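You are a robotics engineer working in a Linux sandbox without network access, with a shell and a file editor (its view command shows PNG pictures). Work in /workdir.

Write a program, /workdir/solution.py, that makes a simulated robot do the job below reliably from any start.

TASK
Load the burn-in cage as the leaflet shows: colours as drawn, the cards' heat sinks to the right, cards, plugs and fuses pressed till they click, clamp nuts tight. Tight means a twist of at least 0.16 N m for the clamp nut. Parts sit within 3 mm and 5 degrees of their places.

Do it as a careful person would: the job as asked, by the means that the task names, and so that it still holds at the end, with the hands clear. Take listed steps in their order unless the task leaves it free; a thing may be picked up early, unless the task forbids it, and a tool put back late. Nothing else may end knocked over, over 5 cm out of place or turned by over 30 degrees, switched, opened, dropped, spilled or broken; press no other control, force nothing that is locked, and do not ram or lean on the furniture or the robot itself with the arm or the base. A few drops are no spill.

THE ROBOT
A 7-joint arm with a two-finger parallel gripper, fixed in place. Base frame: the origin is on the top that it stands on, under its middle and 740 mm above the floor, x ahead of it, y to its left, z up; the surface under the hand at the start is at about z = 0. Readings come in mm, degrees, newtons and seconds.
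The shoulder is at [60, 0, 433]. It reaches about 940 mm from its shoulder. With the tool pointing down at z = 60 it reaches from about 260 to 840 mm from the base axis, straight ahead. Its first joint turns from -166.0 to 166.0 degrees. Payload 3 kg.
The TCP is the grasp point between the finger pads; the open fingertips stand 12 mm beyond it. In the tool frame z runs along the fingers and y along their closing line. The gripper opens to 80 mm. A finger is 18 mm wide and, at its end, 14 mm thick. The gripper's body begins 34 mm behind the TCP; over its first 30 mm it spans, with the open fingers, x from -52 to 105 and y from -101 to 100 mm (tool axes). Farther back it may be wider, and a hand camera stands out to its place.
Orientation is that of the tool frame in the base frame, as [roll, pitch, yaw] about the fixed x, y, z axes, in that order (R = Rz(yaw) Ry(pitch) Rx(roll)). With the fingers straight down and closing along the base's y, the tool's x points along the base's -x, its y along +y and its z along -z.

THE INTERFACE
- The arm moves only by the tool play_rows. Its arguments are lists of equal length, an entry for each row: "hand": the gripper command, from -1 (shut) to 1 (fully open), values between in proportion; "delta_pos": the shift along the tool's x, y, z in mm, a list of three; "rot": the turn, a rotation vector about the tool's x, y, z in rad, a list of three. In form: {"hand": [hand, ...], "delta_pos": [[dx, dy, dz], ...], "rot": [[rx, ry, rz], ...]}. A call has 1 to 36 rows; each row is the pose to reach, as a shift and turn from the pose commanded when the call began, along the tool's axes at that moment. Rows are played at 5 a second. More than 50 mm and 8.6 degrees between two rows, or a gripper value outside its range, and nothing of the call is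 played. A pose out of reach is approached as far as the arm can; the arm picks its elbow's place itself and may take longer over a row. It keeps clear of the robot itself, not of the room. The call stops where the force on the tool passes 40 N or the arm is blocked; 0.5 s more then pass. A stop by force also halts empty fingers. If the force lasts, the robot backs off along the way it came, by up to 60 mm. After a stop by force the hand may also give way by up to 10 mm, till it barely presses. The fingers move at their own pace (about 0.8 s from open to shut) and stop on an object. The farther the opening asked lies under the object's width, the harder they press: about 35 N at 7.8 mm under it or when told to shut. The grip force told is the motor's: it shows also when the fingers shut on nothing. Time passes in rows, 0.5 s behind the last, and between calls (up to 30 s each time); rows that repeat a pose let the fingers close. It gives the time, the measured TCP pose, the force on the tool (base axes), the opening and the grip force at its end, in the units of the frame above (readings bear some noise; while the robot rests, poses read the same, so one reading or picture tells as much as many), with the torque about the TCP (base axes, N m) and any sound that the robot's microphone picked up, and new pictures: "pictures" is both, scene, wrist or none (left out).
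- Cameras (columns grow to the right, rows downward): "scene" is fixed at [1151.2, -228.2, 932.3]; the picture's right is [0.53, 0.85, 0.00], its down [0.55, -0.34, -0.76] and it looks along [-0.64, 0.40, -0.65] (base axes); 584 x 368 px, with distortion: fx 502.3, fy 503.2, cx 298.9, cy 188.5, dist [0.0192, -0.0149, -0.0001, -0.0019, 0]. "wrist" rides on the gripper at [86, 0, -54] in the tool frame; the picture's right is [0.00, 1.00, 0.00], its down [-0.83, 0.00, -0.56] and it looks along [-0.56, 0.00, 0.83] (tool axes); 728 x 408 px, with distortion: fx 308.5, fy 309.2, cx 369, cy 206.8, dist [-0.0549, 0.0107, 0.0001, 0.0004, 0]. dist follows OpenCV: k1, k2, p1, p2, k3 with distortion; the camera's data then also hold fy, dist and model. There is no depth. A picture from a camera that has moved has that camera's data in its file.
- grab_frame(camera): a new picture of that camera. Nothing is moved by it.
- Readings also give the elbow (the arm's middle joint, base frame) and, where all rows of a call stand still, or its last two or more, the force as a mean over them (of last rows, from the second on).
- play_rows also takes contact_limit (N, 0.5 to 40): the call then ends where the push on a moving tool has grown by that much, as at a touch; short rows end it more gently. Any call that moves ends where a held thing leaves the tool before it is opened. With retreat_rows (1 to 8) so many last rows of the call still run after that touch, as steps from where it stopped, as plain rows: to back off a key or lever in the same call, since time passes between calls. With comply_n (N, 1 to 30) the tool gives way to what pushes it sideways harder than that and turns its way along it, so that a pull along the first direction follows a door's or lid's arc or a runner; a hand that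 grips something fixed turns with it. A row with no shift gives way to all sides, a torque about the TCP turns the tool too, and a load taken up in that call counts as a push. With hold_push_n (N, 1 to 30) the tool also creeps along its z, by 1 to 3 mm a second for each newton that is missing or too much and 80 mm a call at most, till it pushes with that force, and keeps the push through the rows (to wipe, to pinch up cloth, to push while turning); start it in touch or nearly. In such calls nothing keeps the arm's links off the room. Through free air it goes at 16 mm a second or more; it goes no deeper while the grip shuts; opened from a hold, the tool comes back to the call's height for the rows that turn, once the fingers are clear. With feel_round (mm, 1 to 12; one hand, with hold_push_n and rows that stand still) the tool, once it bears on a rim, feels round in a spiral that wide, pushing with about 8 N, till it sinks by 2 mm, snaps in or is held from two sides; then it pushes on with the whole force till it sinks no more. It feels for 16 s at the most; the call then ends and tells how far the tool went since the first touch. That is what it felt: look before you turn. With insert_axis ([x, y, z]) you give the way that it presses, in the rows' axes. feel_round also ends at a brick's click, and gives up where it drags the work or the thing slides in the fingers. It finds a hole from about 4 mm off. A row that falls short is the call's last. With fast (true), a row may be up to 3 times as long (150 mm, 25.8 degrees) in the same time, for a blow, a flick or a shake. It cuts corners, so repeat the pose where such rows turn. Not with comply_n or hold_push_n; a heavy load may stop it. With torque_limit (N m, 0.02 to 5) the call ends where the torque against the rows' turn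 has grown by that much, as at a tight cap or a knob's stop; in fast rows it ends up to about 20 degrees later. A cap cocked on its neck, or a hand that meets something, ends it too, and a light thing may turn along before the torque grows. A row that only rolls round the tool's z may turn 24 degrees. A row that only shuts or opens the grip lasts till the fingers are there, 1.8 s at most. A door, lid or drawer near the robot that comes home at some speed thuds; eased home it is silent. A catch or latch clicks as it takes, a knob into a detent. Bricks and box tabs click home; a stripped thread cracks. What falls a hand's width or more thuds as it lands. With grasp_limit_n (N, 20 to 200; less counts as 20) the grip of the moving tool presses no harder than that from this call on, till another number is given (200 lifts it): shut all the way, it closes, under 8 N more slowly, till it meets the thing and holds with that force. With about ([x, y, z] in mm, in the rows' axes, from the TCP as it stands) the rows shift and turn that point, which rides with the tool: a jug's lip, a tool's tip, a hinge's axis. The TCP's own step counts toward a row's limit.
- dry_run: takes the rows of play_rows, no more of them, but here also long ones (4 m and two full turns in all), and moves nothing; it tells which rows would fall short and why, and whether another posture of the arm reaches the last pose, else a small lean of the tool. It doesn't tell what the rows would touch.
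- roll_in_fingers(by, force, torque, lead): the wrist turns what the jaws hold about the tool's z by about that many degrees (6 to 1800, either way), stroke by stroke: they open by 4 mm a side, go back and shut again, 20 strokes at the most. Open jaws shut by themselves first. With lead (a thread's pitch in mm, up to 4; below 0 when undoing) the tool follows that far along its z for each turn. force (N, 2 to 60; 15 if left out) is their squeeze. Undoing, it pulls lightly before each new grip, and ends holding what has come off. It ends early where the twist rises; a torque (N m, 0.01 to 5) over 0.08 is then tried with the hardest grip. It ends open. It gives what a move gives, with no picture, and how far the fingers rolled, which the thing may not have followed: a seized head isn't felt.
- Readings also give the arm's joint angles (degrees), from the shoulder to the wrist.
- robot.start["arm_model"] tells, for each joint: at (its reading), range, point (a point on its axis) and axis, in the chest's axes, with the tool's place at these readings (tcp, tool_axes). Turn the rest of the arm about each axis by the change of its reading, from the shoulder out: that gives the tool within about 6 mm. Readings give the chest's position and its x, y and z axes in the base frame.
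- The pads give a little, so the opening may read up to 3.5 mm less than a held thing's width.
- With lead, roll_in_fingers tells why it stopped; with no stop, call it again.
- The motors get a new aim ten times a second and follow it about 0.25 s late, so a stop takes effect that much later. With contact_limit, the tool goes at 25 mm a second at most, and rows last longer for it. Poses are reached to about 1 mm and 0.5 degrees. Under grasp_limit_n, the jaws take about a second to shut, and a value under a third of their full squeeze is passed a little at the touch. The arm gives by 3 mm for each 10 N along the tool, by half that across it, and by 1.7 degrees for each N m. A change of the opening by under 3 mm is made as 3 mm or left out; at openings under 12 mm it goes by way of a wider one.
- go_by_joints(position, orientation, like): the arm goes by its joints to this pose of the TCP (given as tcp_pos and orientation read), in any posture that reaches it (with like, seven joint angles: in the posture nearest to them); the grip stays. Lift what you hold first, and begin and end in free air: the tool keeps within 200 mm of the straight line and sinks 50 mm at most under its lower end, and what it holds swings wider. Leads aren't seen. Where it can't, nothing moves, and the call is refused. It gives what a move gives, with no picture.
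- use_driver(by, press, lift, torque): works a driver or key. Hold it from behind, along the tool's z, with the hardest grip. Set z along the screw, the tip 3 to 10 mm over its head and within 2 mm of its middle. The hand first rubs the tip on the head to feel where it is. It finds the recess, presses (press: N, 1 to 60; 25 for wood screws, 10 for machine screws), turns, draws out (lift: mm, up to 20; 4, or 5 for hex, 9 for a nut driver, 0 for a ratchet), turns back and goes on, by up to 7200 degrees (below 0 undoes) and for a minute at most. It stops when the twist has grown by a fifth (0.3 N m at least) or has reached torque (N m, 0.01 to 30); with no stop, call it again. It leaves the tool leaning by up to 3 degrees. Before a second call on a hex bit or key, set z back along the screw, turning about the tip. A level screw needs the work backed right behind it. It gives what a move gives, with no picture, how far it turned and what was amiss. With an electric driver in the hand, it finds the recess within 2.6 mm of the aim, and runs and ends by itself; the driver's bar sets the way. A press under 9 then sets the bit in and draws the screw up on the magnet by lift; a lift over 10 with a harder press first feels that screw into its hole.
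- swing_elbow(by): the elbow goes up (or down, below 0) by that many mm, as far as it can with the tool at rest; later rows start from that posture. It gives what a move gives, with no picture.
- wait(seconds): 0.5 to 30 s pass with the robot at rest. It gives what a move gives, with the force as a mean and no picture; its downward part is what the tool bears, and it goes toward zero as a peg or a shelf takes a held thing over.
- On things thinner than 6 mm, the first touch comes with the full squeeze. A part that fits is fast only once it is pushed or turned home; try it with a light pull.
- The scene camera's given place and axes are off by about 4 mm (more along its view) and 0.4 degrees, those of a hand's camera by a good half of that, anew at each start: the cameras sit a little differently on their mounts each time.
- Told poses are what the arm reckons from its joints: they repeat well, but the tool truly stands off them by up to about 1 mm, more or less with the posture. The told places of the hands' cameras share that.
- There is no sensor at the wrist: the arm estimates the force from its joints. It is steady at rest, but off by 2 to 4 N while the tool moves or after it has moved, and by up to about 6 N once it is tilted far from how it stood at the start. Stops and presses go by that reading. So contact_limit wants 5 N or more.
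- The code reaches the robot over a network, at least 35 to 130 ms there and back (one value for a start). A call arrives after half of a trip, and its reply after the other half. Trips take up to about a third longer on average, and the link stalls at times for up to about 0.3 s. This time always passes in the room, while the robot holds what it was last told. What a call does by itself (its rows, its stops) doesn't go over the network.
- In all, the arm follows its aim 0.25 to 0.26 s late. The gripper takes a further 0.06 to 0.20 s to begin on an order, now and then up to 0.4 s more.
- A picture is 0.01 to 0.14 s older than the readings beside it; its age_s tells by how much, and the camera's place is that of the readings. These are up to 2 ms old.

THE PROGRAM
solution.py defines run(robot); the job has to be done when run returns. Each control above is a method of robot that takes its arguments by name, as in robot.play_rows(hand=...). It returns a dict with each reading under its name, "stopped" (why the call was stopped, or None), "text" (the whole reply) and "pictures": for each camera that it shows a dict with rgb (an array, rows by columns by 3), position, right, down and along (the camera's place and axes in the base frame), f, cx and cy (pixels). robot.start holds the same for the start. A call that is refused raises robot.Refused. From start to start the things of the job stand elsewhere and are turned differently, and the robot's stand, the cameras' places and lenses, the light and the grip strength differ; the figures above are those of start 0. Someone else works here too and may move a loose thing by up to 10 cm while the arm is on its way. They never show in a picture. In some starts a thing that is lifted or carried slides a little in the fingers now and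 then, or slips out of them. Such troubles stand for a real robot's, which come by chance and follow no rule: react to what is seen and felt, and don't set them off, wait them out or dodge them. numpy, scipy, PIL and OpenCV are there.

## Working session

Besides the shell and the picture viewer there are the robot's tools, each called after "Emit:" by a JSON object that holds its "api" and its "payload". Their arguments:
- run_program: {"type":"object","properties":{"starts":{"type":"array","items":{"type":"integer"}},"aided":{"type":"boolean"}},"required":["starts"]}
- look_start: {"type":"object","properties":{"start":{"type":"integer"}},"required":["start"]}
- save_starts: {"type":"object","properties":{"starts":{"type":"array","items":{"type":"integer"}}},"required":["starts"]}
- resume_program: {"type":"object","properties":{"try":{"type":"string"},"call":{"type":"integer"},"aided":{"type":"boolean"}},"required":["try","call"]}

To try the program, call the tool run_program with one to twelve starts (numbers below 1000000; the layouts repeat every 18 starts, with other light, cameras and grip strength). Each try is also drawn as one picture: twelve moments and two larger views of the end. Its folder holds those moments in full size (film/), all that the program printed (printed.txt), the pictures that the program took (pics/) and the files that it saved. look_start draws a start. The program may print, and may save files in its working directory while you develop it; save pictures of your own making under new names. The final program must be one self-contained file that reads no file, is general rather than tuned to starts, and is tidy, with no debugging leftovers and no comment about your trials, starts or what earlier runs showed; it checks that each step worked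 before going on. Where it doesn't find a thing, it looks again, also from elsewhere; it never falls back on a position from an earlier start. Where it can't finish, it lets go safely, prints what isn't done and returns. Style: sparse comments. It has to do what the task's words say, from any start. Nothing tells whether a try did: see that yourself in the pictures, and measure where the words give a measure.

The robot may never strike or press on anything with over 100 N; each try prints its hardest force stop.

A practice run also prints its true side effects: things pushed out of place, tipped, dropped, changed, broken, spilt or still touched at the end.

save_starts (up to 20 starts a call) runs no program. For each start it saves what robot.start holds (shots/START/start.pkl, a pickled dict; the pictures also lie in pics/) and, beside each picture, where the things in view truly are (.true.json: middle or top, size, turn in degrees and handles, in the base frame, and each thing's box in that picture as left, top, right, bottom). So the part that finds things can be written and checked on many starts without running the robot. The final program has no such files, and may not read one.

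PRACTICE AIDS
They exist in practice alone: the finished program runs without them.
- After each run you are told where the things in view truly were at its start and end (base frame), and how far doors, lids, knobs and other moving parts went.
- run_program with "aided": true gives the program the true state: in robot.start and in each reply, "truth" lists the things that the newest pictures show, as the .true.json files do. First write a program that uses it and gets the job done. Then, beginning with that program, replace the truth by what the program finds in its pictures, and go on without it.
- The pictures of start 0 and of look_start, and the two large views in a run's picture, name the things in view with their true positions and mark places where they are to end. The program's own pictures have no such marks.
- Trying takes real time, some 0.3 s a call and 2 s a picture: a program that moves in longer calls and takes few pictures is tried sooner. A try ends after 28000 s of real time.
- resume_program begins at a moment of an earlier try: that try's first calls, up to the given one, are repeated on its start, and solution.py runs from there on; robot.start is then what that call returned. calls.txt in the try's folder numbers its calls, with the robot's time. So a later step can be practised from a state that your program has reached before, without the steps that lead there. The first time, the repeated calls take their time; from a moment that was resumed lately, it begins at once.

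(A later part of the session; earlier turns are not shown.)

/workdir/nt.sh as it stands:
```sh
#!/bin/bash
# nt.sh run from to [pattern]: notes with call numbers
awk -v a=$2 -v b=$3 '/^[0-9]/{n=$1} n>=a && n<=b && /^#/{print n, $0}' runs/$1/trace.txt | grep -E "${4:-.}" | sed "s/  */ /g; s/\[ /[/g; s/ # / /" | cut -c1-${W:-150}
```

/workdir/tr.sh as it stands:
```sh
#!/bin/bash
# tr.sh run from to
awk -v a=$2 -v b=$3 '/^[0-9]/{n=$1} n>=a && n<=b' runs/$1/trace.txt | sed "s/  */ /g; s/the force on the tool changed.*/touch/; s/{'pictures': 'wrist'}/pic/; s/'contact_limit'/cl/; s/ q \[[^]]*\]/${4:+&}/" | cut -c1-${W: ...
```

Emit:
{"api": "run_program", "payload": {"starts": [244,246,247,249,250,251,255,256,257], "aided": false}}

```text
start 244: the program ran to its end; ended at 1632 s after 591 calls; force stops 0; side effects: none; picture: runs/026_start244/film.png
truly, at the start (base frame, mm): card guide middle [97.0, 383.0, 33.0], turned 0.0 degrees; card guide middle [97.0, 439.0, 33.0], turned -180.0 degrees; hold-down bar middle [615.0, 357.0, 20.0], turned 0.0 degrees; red driver card middle [110.0, 305.0, 50.0], turned 0.0 degrees; red load plug middle [606.0, 211.0, 16.0], turned -145.0 degrees; blue driver card middle [2.0, 305.0, 50.0], turned 0.0 degrees; blue load plug middle [630.0, 277.0, 23.0], turned 0.0 degrees; yellow driver card middle [146.0, 305.0, 50.0], turned 0.0 degrees; yellow load plug middle [515.0, 203.0, 16.0], turned 169.0 degrees; yellow driver card middle [38.0, 305.0, 50.0], turned 0.0 degrees; yellow load plug middle [586.0, 297.0, 16.0], turned -156.0 degrees; red driver card middle [182.0, 305.0, 50.0], turned 0.0 degrees; red load plug middle [542.0, 321.0, 16.0], turned -41.0 degrees; blue driver card middle [74.0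, 305.0, 50.0], turned 0.0 degrees; blue load plug middle [648.0, 193.0, 16.0], turned -117.0 degrees; cartridge fuse middle [732.0, 152.0, 5.0], turned -156.0 degrees
truly, at the end (base frame, mm): card guide middle [356.0, 366.0, 57.0], turned 180.0 degrees; card guide middle [356.0, 282.0, 57.0], turned 0.0 degrees; hold-down bar middle [356.0, 324.0, 119.0], turned -180.0 degrees; red driver card middle [405.0, 324.0, 74.0], turned 0.0 degrees; red load plug middle [275.0, 247.0, 50.0], turned 180.0 degrees; blue driver card middle [309.0, 325.0, 74.0], turned 0.0 degrees; blue load plug middle [307.0, 247.0, 50.0], turned 0.0 degrees; yellow driver card middle [373.0, 325.0, 74.0], turned 0.0 degrees; yellow load plug middle [339.0, 247.0, 50.0], turned -180.0 degrees; yellow driver card middle [341.0, 325.0, 74.0], turned 0.0 degrees; yellow load plug middle [371.0, 247.0, 50.0], turned 180.0 degrees; red driver card middle [277.0, 325.0, 74.0], turned 0.0 degrees; red load plug middle [403.0, 247.0, 50.0], turned 0.0 degrees; blue driver card middle [437.0, 325.0, 74.0], turned 0.0 degrees; blue load plug middle [435.0, 247.0, 50.0], turned 0.0 degrees; cartridge fuse middle [401.0, 212.0, 41.0], turned 0.0 degrees
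! 336 the fingers met something at the red plug
The cage is loaded.
calls 591 cpu 243 MB 422

start 246: the program ran to its end; ended at 1362 s after 572 calls; force stops 0; side effects: none; picture: runs/026_start246/film.png
truly, at the start (base frame, mm): card guide middle [-3.0, 383.0, 33.0], turned 0.0 degrees; card guide middle [-3.0, 439.0, 33.0], turned 180.0 degrees; hold-down bar middle [515.0, 357.0, 20.0], turned 0.0 degrees; red driver card middle [10.0, 305.0, 50.0], turned 0.0 degrees; red load plug middle [457.0, 160.0, 12.0], turned -102.0 degrees; blue driver card middle [-98.0, 305.0, 50.0], turned 0.0 degrees; blue load plug middle [530.0, 277.0, 23.0], turned 0.0 degrees; yellow driver card middle [46.0, 305.0, 50.0], turned 0.0 degrees; yellow load plug middle [361.0, 160.0, 12.0], turned -90.0 degrees; yellow driver card middle [-62.0, 305.0, 50.0], turned 0.0 degrees; yellow load plug middle [479.0, 215.0, 16.0], turned -53.0 degrees; red driver card middle [82.0, 305.0, 50.0], turned 0.0 degrees; red load plug middle [430.0, 277.0, 23.0], turned 0.0 degrees; blue driver card middle [-26.0, 305.0, 50.0], turned 0.0 degrees; blue load plug middle [530.0, 185.0, 16.0], turned -93.0 degrees; cartridge fuse middle [632.0, 179.0, 13.0], turned -47.0 degrees
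truly, at the end (base frame, mm): card guide middle [254.0, 365.0, 57.0], turned -180.0 degrees; card guide middle [255.0, 280.0, 57.0], turned 0.0 degrees; hold-down bar middle [254.0, 323.0, 119.0], turned -180.0 degrees; red driver card middle [176.0, 323.0, 74.0], turned 0.0 degrees; red load plug middle [303.0, 246.0, 50.0], turned 1.0 degrees; blue driver card middle [336.0, 324.0, 74.0], turned 0.0 degrees; blue load plug middle [207.0, 245.0, 50.0], turned -179.0 degrees; yellow driver card middle [240.0, 324.0, 74.0], turned 0.0 degrees; yellow load plug middle [271.0, 246.0, 50.0], turned 0.0 degrees; yellow driver card middle [272.0, 324.0, 74.0], turned 1.0 degrees; yellow load plug middle [239.0, 245.0, 50.0], turned -179.0 degrees; red driver card middle [304.0, 324.0, 74.0], turned 0.0 degrees; red load plug middle [175.0, 245.0, 50.0], turned 0.0 degrees; blue driver card middle [208.0, 323.0, 74.0], turned 0.0 degrees; blue load plug middle [335.0, 246.0, 50.0], turned 0.0 degrees; cartridge fuse middle [211.0, 210.0, 41.0], turned 0.0 degrees
! 301 the yellow plug was not gripped well
The cage is loaded.
calls 572 cpu 195 MB 410

start 247: the program ran to its end; ended at 1513 s after 719 calls; force stops 0; side effects: none; picture: runs/026_start247/film.png
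truly, at the start (base frame, mm): card guide middle [97.0, 383.0, 33.0], turned 0.0 degrees; card guide middle [97.0, 439.0, 33.0], turned 180.0 degrees; hold-down bar middle [615.0, 357.0, 20.0], turned 0.0 degrees; red driver card middle [110.0, 305.0, 50.0], turned 0.0 degrees; red load plug middle [561.0, 178.0, 16.0], turned -97.0 degrees; blue driver card middle [2.0, 305.0, 50.0], turned 0.0 degrees; blue load plug middle [630.0, 277.0, 23.0], turned 0.0 degrees; yellow driver card middle [146.0, 305.0, 50.0], turned 0.0 degrees; yellow load plug middle [519.0, 177.0, 16.0], turned -109.0 degrees; yellow driver card middle [38.0, 305.0, 50.0], turned 0.0 degrees; yellow load plug middle [580.0, 277.0, 23.0], turned 0.0 degrees; red driver card middle [182.0, 305.0, 50.0], turned 0.0 degrees; red load plug middle [524.0, 314.0, 16.0], turned 75.0 degrees; blue driver card middle [74.0, 305.0, 50.0], turned 0.0 degrees; blue load plug middle [624.0, 240.0, 16.0], turned 134.0 degrees; cartridge fuse middle [729.0, 194.0, 13.0], turned -165.0 degrees
truly, at the end (base frame, mm): card guide middle [356.0, 366.0, 57.0], turned -180.0 degrees; card guide middle [356.0, 282.0, 57.0], turned 0.0 degrees; hold-down bar middle [615.0, 361.0, 20.0], turned -3.0 degrees; red driver card middle [405.0, 325.0, 74.0], turned 0.0 degrees; red load plug middle [275.0, 247.0, 50.0], turned 0.0 degrees; blue driver card middle [309.0, 324.0, 74.0], turned 0.0 degrees; blue load plug middle [307.0, 247.0, 50.0], turned 0.0 degrees; yellow driver card middle [373.0, 324.0, 74.0], turned 0.0 degrees; yellow load plug middle [371.0, 247.0, 50.0], turned -180.0 degrees; yellow driver card middle [341.0, 324.0, 74.0], turned 0.0 degrees; yellow load plug middle [339.0, 247.0, 50.0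], turned 0.0 degrees; red driver card middle [277.0, 325.0, 74.0], turned 0.0 degrees; red load plug middle [495.0, 344.0, 16.0], turned 77.0 degrees; blue driver card middle [437.0, 325.0, 74.0], turned 0.0 degrees; blue load plug middle [435.0, 247.0, 50.0], turned 0.0 degrees; cartridge fuse middle [729.0, 194.0, 13.0], turned -165.0 degrees
! 139 the yellow card slipped out of the fingers
! 216 the blue card slipped out of the fingers
! 439 no red plug lay where it could be gripped
! 486 no red plug lay where it could be gripped
! 527 no red plug was found within reach
! 565 no red plug was found within reach
! 603 no red plug was found within reach
! 641 no red plug was found within reach
! 679 no red plug was found within reach
! 717 no red plug was found within reach
Stopped because no red plug was found within reach. Not done: red plug, fuse, fuse, bar, nut, nut.
calls 719 cpu 535 MB 438

start 249: the program ran to its end; ended at 1320 s after 522 calls; force stops 0; side effects: none; picture: runs/026_start249/film.png
truly, at the start (base frame, mm): card guide middle [703.0, 217.0, 33.0], turned -180.0 degrees; card guide middle [703.0, 161.0, 33.0], turned 0.0 degrees; hold-down bar middle [185.0, 243.0, 20.0], turned -180.0 degrees; red driver card middle [690.0, 295.0, 50.0], turned -180.0 degrees; red load plug middle [220.0, 385.0, 23.0], turned -180.0 degrees; blue driver card middle [798.0, 295.0, 50.0], turned -180.0 degrees; blue load plug middle [169.0, 279.0, 16.0], turned -109.0 degrees; yellow driver card middle [654.0, 295.0, 50.0], turned -180.0 degrees; yellow load plug middle [283.0, 413.0, 16.0], turned 71.0 degrees; yellow driver card middle [762.0, 295.0, 50.0], turned -180.0 degrees; yellow load plug middle [220.0, 323.0, 23.0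], turned -180.0 degrees; red driver card middle [618.0, 295.0, 50.0], turned -180.0 degrees; red load plug middle [270.0, 323.0, 23.0], turned -180.0 degrees; blue driver card middle [726.0, 295.0, 50.0], turned -180.0 degrees; blue load plug middle [170.0, 443.0, 8.0], turned -106.0 degrees; cartridge fuse middle [95.0, 407.0, 13.0], turned -65.0 degrees
truly, at the end (base frame, mm): card guide middle [445.0, 234.0, 57.0], turned 0.0 degrees; card guide middle [445.0, 318.0, 57.0], turned -180.0 degrees; hold-down bar middle [445.0, 276.0, 119.0], turned -180.0 degrees; red driver card middle [524.0, 277.0, 74.0], turned 180.0 degrees; red load plug middle [525.0, 353.0, 50.0], turned -180.0 degrees; blue driver card middle [364.0, 277.0, 74.0], turned -180.0 degrees; blue load plug middle [493.0, 353.0, 50.0], turned -180.0 degrees; yellow driver card middle [428.0, 277.0, 74.0], turned -180.0 degrees; yellow load plug middle [429.0, 353.0, 50.0], turned -180.0 degrees; yellow driver card middle [460.0, 276.0, 74.0], turned -180.0 degrees; yellow load plug middle [461.0, 353.0, 50.0], turned -180.0 degrees; red driver card middle [396.0, 277.0, 74.0], turned -180.0 degrees; red load plug middle [397.0, 353.0, 50.0], turned -180.0 degrees; blue driver card middle [492.0, 277.0, 74.0], turned -180.0 degrees; blue load plug middle [365.0, 353.0, 50.0], turned 1.0 degrees; cartridge fuse middle [400.0, 388.0, 41.0], turned 0.0 degrees
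The cage is loaded.
calls 522 cpu 166 MB 411

start 250: the program ran to its end; ended at 1279 s after 504 calls; force stops 0; side effects: none; picture: runs/026_start250/film.png
truly, at the start (base frame, mm): card guide middle [753.0, 267.0, 33.0], turned 180.0 degrees; card guide middle [753.0, 211.0, 33.0], turned 0.0 degrees; hold-down bar middle [235.0, 293.0, 20.0], turned -180.0 degrees; red driver card middle [740.0, 345.0, 50.0], turned 180.0 degrees; red load plug middle [268.0, 468.0, 16.0], turned 80.0 degrees; blue driver card middle [848.0, 345.0, 50.0], turned 180.0 degrees; blue load plug middle [240.0, 341.0, 16.0], turned 12.0 degrees; yellow driver card middle [704.0, 345.0, 50.0], turned 180.0 degrees; yellow load plug middle [320.0, 435.0, 23.0], turned -180.0 degrees; yellow driver card middle [812.0, 345.0, 50.0], turned 180.0 degrees; yellow load plug middle [270.0, 373.0, 23.0], turned -180.0 degrees; red driver card middle [668.0, 345.0, 50.0], turned 180.0 degrees; red load plug middle [320.0, 373.0, 23.0], turned -180.0 degrees; blue driver card middle [776.0, 345.0, 50.0], turned 180.0 degrees; blue load plug middle [220.0, 435.0, 23.0], turned -180.0 degrees; cartridge fuse middle [107.0, 429.0, 13.0], turned 156.0 degrees
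truly, at the end (base frame, mm): card guide middle [496.0, 283.0, 57.0], turned 0.0 degrees; card guide middle [496.0, 368.0, 57.0], turned -180.0 degrees; hold-down bar middle [496.0, 326.0, 119.0], turned 180.0 degrees; red driver card middle [575.0, 327.0, 74.0], turned -180.0 degrees; red load plug middle [447.0, 403.0, 50.0], turned 0.0 degrees; blue driver card middle [414.0, 326.0, 74.0], turned 180.0 degrees; blue load plug middle [415.0, 403.0, 50.0], turned -180.0 degrees; yellow driver card middle [511.0, 326.0, 74.0], turned -180.0 degrees; yellow load plug middle [511.0, 403.0, 50.0], turned -180.0 degrees; yellow driver card middle [478.0, 327.0, 74.0], turned -180.0 degrees; yellow load plug middle [479.0, 403.0, 50.0], turned 180.0 degrees; red driver card middle [447.0, 327.0, 74.0], turned -180.0 degrees; red load plug middle [575.0, 403.0, 50.0], turned -180.0 degrees; blue driver card middle [543.0, 326.0, 74.0], turned -180.0 degrees; blue load plug middle [543.0, 403.0, 50.0], turned -180.0 degrees; cartridge fuse middle [541.0, 438.0, 41.0], turned 0.0 degrees
! 340 the fingers met something at the fuse
The cage is loaded.
calls 504 cpu 161 MB 427

start 251: the program ran to its end; ended at 1375 s after 558 calls; force stops 0; side effects: none; picture: runs/026_start251/film.png
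truly, at the start (base frame, mm): card guide middle [97.0, 383.0, 33.0], turned 0.0 degrees; card guide middle [97.0, 439.0, 33.0], turned 180.0 degrees; hold-down bar middle [615.0, 357.0, 20.0], turned 0.0 degrees; red driver card middle [110.0, 305.0, 50.0], turned 0.0 degrees; red load plug middle [580.0, 215.0, 23.0], turned 0.0 degrees; blue driver card middle [2.0, 305.0, 50.0], turned 0.0 degrees; blue load plug middle [630.0, 277.0, 23.0], turned 0.0 degrees; yellow driver card middle [146.0, 305.0, 50.0], turned 0.0 degrees; yellow load plug middle [555.0, 169.0, 13.0], turned -90.0 degrees; yellow driver card middle [38.0, 305.0, 50.0], turned 0.0 degrees; yellow load plug middle [580.0, 277.0, 23.0], turned 0.0 degrees; red driver card middle [182.0, 305.0, 50.0], turned 0.0 degrees; red load plug middle [526.0, 319.0, 16.0], turned 45.0 degrees; blue driver card middle [74.0, 305.0, 50.0], turned 0.0 degrees; blue load plug middle [630.0, 215.0, 23.0], turned 0.0 degrees; cartridge fuse middle [647.0, 166.0, 5.0], turned -174.0 degrees
truly, at the end (base frame, mm): card guide middle [356.0, 366.0, 57.0], turned -180.0 degrees; card guide middle [355.0, 281.0, 57.0], turned 0.0 degrees; hold-down bar middle [356.0, 324.0, 119.0], turned -180.0 degrees; red driver card middle [405.0, 324.0, 74.0], turned 0.0 degrees; red load plug middle [276.0, 246.0, 50.0], turned 0.0 degrees; blue driver card middle [309.0, 324.0, 74.0], turned 0.0 degrees; blue load plug middle [308.0, 247.0, 50.0], turned 0.0 degrees; yellow driver card middle [373.0, 325.0, 74.0], turned 0.0 degrees; yellow load plug middle [372.0, 247.0, 50.0], turned -180.0 degrees; yellow driver card middle [341.0, 325.0, 74.0], turned 0.0 degrees; yellow load plug middle [340.0, 247.0, 50.0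], turned 0.0 degrees; red driver card middle [277.0, 325.0, 74.0], turned 0.0 degrees; red load plug middle [404.0, 247.0, 50.0], turned 0.0 degrees; blue driver card middle [437.0, 325.0, 74.0], turned 0.0 degrees; blue load plug middle [436.0, 247.0, 50.0], turned 0.0 degrees; cartridge fuse middle [401.0, 212.0, 41.0], turned -180.0 degrees
! 337 no red plug lay where it could be gripped
The cage is loaded.
calls 558 cpu 202 MB 417

start 255: the program ran to its end; ended at 1313 s after 539 calls; force stops 0; side effects: none; picture: runs/026_start255/film.png
truly, at the start (base frame, mm): card guide middle [97.0, 383.0, 33.0], turned 0.0 degrees; card guide middle [97.0, 439.0, 33.0], turned 180.0 degrees; hold-down bar middle [615.0, 357.0, 20.0], turned 0.0 degrees; red driver card middle [110.0, 305.0, 50.0], turned 0.0 degrees; red load plug middle [580.0, 215.0, 23.0], turned 0.0 degrees; blue driver card middle [2.0, 305.0, 50.0], turned 0.0 degrees; blue load plug middle [676.0, 311.0, 16.0], turned 91.0 degrees; yellow driver card middle [146.0, 305.0, 50.0], turned 0.0 degrees; yellow load plug middle [523.0, 163.0, 8.0], turned -6.0 degrees; yellow driver card middle [38.0, 305.0, 50.0], turned 0.0 degrees; yellow load plug middle [570.0, 275.0, 16.0], turned 69.0 degrees; red driver card middle [182.0, 305.0, 50.0], turned 0.0 degrees; red load plug middle [523.0, 292.0, 16.0], turned -120.0 degrees; blue driver card middle [74.0, 305.0, 50.0], turned 0.0 degrees; blue load plug middle [621.0, 207.0, 16.0], turned -177.0 degrees; cartridge fuse middle [741.0, 200.0, 13.0], turned -54.0 degrees
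truly, at the end (base frame, mm): card guide middle [355.0, 366.0, 57.0], turned -180.0 degrees; card guide middle [355.0, 281.0, 57.0], turned 0.0 degrees; hold-down bar middle [356.0, 323.0, 119.0], turned -180.0 degrees; red driver card middle [404.0, 324.0, 74.0], turned 0.0 degrees; red load plug middle [275.0, 246.0, 50.0], turned 0.0 degrees; blue driver card middle [308.0, 323.0, 74.0], turned 0.0 degrees; blue load plug middle [435.0, 246.0, 50.0], turned 0.0 degrees; yellow driver card middle [372.0, 324.0, 74.0], turned 0.0 degrees; yellow load plug middle [371.0, 246.0, 50.0], turned 0.0 degrees; yellow driver card middle [341.0, 323.0, 74.0], turned 0.0 degrees; yellow load plug middle [339.0, 246.0, 50.0], turned 0.0 degrees; red driver card middle [277.0, 324.0, 74.0], turned 0.0 degrees; red load plug middle [403.0, 246.0, 50.0], turned -180.0 degrees; blue driver card middle [437.0, 324.0, 74.0], turned 0.0 degrees; blue load plug middle [307.0, 246.0, 50.0], turned 0.0 degrees; cartridge fuse middle [311.0, 211.0, 41.0], turned 0.0 degrees
The cage is loaded.
calls 539 cpu 189 MB 409

start 256: the program ran to its end; ended at 1414 s after 588 calls; force stops 1, the hardest at 40 N; side effects: none; picture: runs/026_start256/film.png
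truly, at the start (base frame, mm): card guide middle [-3.0, 383.0, 33.0], turned 0.0 degrees; card guide middle [-3.0, 439.0, 33.0], turned -180.0 degrees; hold-down bar middle [515.0, 357.0, 20.0], turned 0.0 degrees; red driver card middle [10.0, 305.0, 50.0], turned 0.0 degrees; red load plug middle [488.0, 234.0, 16.0], turned 60.0 degrees; blue driver card middle [-98.0, 305.0, 50.0], turned 0.0 degrees; blue load plug middle [553.0, 312.0, 16.0], turned 49.0 degrees; yellow driver card middle [46.0, 305.0, 50.0], turned 0.0 degrees; yellow load plug middle [451.0, 158.0, 8.0], turned -119.0 degrees; yellow driver card middle [-62.0, 305.0, 50.0], turned 0.0 degrees; yellow load plug middle [480.0, 277.0, 23.0], turned 0.0 degrees; red driver card middle [82.0, 305.0, 50.0], turned 0.0 degrees; red load plug middle [430.0, 277.0, 23.0], turned 0.0 degrees; blue driver card middle [-26.0, 305.0, 50.0], turned 0.0 degrees; blue load plug middle [533.0, 198.0, 16.0], turned -179.0 degrees; cartridge fuse middle [570.0, 242.0, 13.0], turned -46.0 degrees
truly, at the end (base frame, mm): card guide middle [256.0, 366.0, 57.0], turned 180.0 degrees; card guide middle [255.0, 281.0, 57.0], turned 0.0 degrees; hold-down bar middle [255.0, 324.0, 119.0], turned 180.0 degrees; red driver card middle [176.0, 325.0, 74.0], turned 0.0 degrees; red load plug middle [303.0, 246.0, 50.0], turned 0.0 degrees; blue driver card middle [337.0, 324.0, 74.0], turned 0.0 degrees; blue load plug middle [335.0, 246.0, 50.0], turned 0.0 degrees; yellow driver card middle [240.0, 325.0, 74.0], turned 0.0 degrees; yellow load plug middle [271.0, 246.0, 50.0], turned 0.0 degrees; yellow driver card middle [273.0, 324.0, 74.0], turned 0.0 degrees; yellow load plug middle [239.0, 246.0, 50.0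], turned 0.0 degrees; red driver card middle [305.0, 324.0, 74.0], turned -1.0 degrees; red load plug middle [175.0, 247.0, 50.0], turned 0.0 degrees; blue driver card middle [208.0, 325.0, 74.0], turned 0.0 degrees; blue load plug middle [207.0, 246.0, 50.0], turned 180.0 degrees; cartridge fuse middle [300.0, 211.0, 41.0], turned 0.0 degrees
! 344 the red plug is not where it was
The cage is loaded.
calls 588 cpu 190 MB 415

start 257: the program ran to its end; ended at 1457 s after 583 calls; force stops 0; side effects: none; picture: runs/026_start257/film.png
truly, at the start (base frame, mm): card guide middle [753.0, 267.0, 33.0], turned -180.0 degrees; card guide middle [753.0, 211.0, 33.0], turned 0.0 degrees; hold-down bar middle [235.0, 293.0, 20.0], turned -180.0 degrees; red driver card middle [740.0, 345.0, 50.0], turned -180.0 degrees; red load plug middle [280.0, 412.0, 16.0], turned 58.0 degrees; blue driver card middle [848.0, 345.0, 50.0], turned -180.0 degrees; blue load plug middle [220.0, 373.0, 23.0], turned -180.0 degrees; yellow driver card middle [704.0, 345.0, 50.0], turned -180.0 degrees; yellow load plug middle [333.0, 406.0, 16.0], turned 137.0 degrees; yellow driver card middle [812.0, 345.0, 50.0], turned -180.0 degrees; yellow load plug middle [258.0, 339.0, 16.0], turned 139.0 degrees; red driver card middle [668.0, 345.0, 50.0], turned -180.0 degrees; red load plug middle [307.0, 331.0, 16.0], turned 172.0 degrees; blue driver card middle [776.0, 345.0, 50.0], turned -180.0 degrees; blue load plug middle [235.0, 459.0, 16.0], turned 43.0 degrees; cartridge fuse middle [141.0, 542.0, 5.0], turned -172.0 degrees
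truly, at the end (base frame, mm): card guide middle [495.0, 283.0, 57.0], turned 0.0 degrees; card guide middle [496.0, 368.0, 57.0], turned 180.0 degrees; hold-down bar middle [496.0, 326.0, 119.0], turned -180.0 degrees; red driver card middle [574.0, 327.0, 74.0], turned 180.0 degrees; red load plug middle [575.0, 403.0, 50.0], turned 0.0 degrees; blue driver card middle [414.0, 326.0, 74.0], turned 180.0 degrees; blue load plug middle [543.0, 403.0, 50.0], turned 180.0 degrees; yellow driver card middle [510.0, 327.0, 74.0], turned 180.0 degrees; yellow load plug middle [511.0, 403.0, 50.0], turned -180.0 degrees; yellow driver card middle [478.0, 327.0, 74.0], turned 180.0 degrees; yellow load plug middle [479.0, 403.0, 50.0], turned 180.0 degrees; red driver card middle [446.0, 326.0, 75.0], turned 180.0 degrees; red load plug middle [447.0, 403.0, 50.0], turned 180.0 degrees; blue driver card middle [543.0, 325.0, 74.0], turned 180.0 degrees; blue load plug middle [415.0, 403.0, 50.0], turned -180.0 degrees; cartridge fuse middle [540.0, 438.0, 41.0], turned 180.0 degrees
The cage is loaded.
calls 583 cpu 206 MB 410
```

```bash
cd /workdir; W=190 ./nt.sh 026_start247 395 530 "move|sight|shove|TROUBLE|stock|set down" | cut -c1-200 | head -50; W=200 ./tr.sh 026_start247 434 439;  W=200 ./tr.sh 026_start247 481 486
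```

```text
395 sight blue plug [268.53 -47.02 15.89] [0.19 0.7 ] 0.96
404 set down [0.14 -0.06 -0.83]
406 move blue plug 1 [242, -81, 42] yaw-30 lean8/0 w16+10 c0.1 [80, -42, 70] yaw-90 lean8/0 w16+10 c0.5
410 sight blue plug [240.74 -78.67 22.98] [1.52 0.17] 1.0
411 sight blue plug [240.77 -78.81 22.93] [0.16 0.32] 1.0
434 sight red plug [169.02 27.37 16.01] [0.13 0.16] 0.97
434 shove [207, 34, 25] yaw-30 lean25/0 w0+0 c0.8 [172, 25, 25] yaw-30 lean25/0 w0+0 c0.9
439 TROUBLE no red plug lay where it could be gripped
469 stock 19 rp[147,31,16]0.75 ff[374,-93,13]0.71 ff[370,-25,13]0.62 bb[260,70,20]0.92 nn[117,152,15]0.89 nn[284,199,8]0.71
480 sight red plug [146.67 31.26 16.01] [0.08 0.2 ] 0.99
480 shove [154, -8, 25] yaw3 lean25/0 w0+0 c0.9 [152, 28, 25] yaw3 lean25/0 w0+0 c2.7
486 TROUBLE no red plug lay where it could be gripped
517 stock 19 rp[140,57,16]0.67 ff[374,-93,13]0.72 ff[370,-25,13]0.63 bb[259,74,20]0.88 nn[117,152,15]0.89 nn[284,199,9]0.71
527 sight red plug [139.84 56.96 16.02] [0.19 0.14] 0.97
527 TROUBLE no red plug was found within reach
434 play t867 [195.8 35.2 154.7] F [-0. -0. -0.] o 26.0 pic 
# sight red plug [169.02 27.37 16.01] [0.13 0.16] 0.97
# shove [207, 34, 25] yaw-30 lean25/0 w0+0 c0.8 [172, 25, 25] yaw-30 lean25/0 w0+0 c0.9
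435 play t874 [195.8 35.2 154.7] F [-0. -0. -0.] o 0.0 
436 go_b t876 [197.7 42.3 117.5] F [-1. -0. -0.] o 0.0 
437 go_b t879 [207.1 34.2 85.1] F [-1. 2. 1.] o 0.0 
438 play t882 [207. 34.4 25.2] F [ 0. -0. 1.] o 0.0 {cl: 6} 
439 play t885 [172.4 24.8 24.9] F [-1. -1. 1.] o 0.0 {cl: 9} 
# TROUBLE no red plug lay where it could be gripped
481 play t976 [172.6 39.1 155.1] F [0. 1. 0.] o 0.0 
482 go_b t979 [164.8 16.5 144.2] F [ 0. -1. 2.] o 0.0 
483 go_b t982 [153.6 -8.9 134.7] F [ 0. 2. -0.] o 0.0 
484 go_b t983 [154.2 -8.4 84.5] F [ 1. -1. -0.] o 0.0 
485 play t986 [154. -8.2 25.1] F [-0. 1. 1.] o 0.0 {cl: 6} 
486 play t989 [152.4 27.4 25. ] F [ 1. -1. 1.] o 0.0 {cl: 9} 
# TROUBLE no red plug lay where it could be gripped
```

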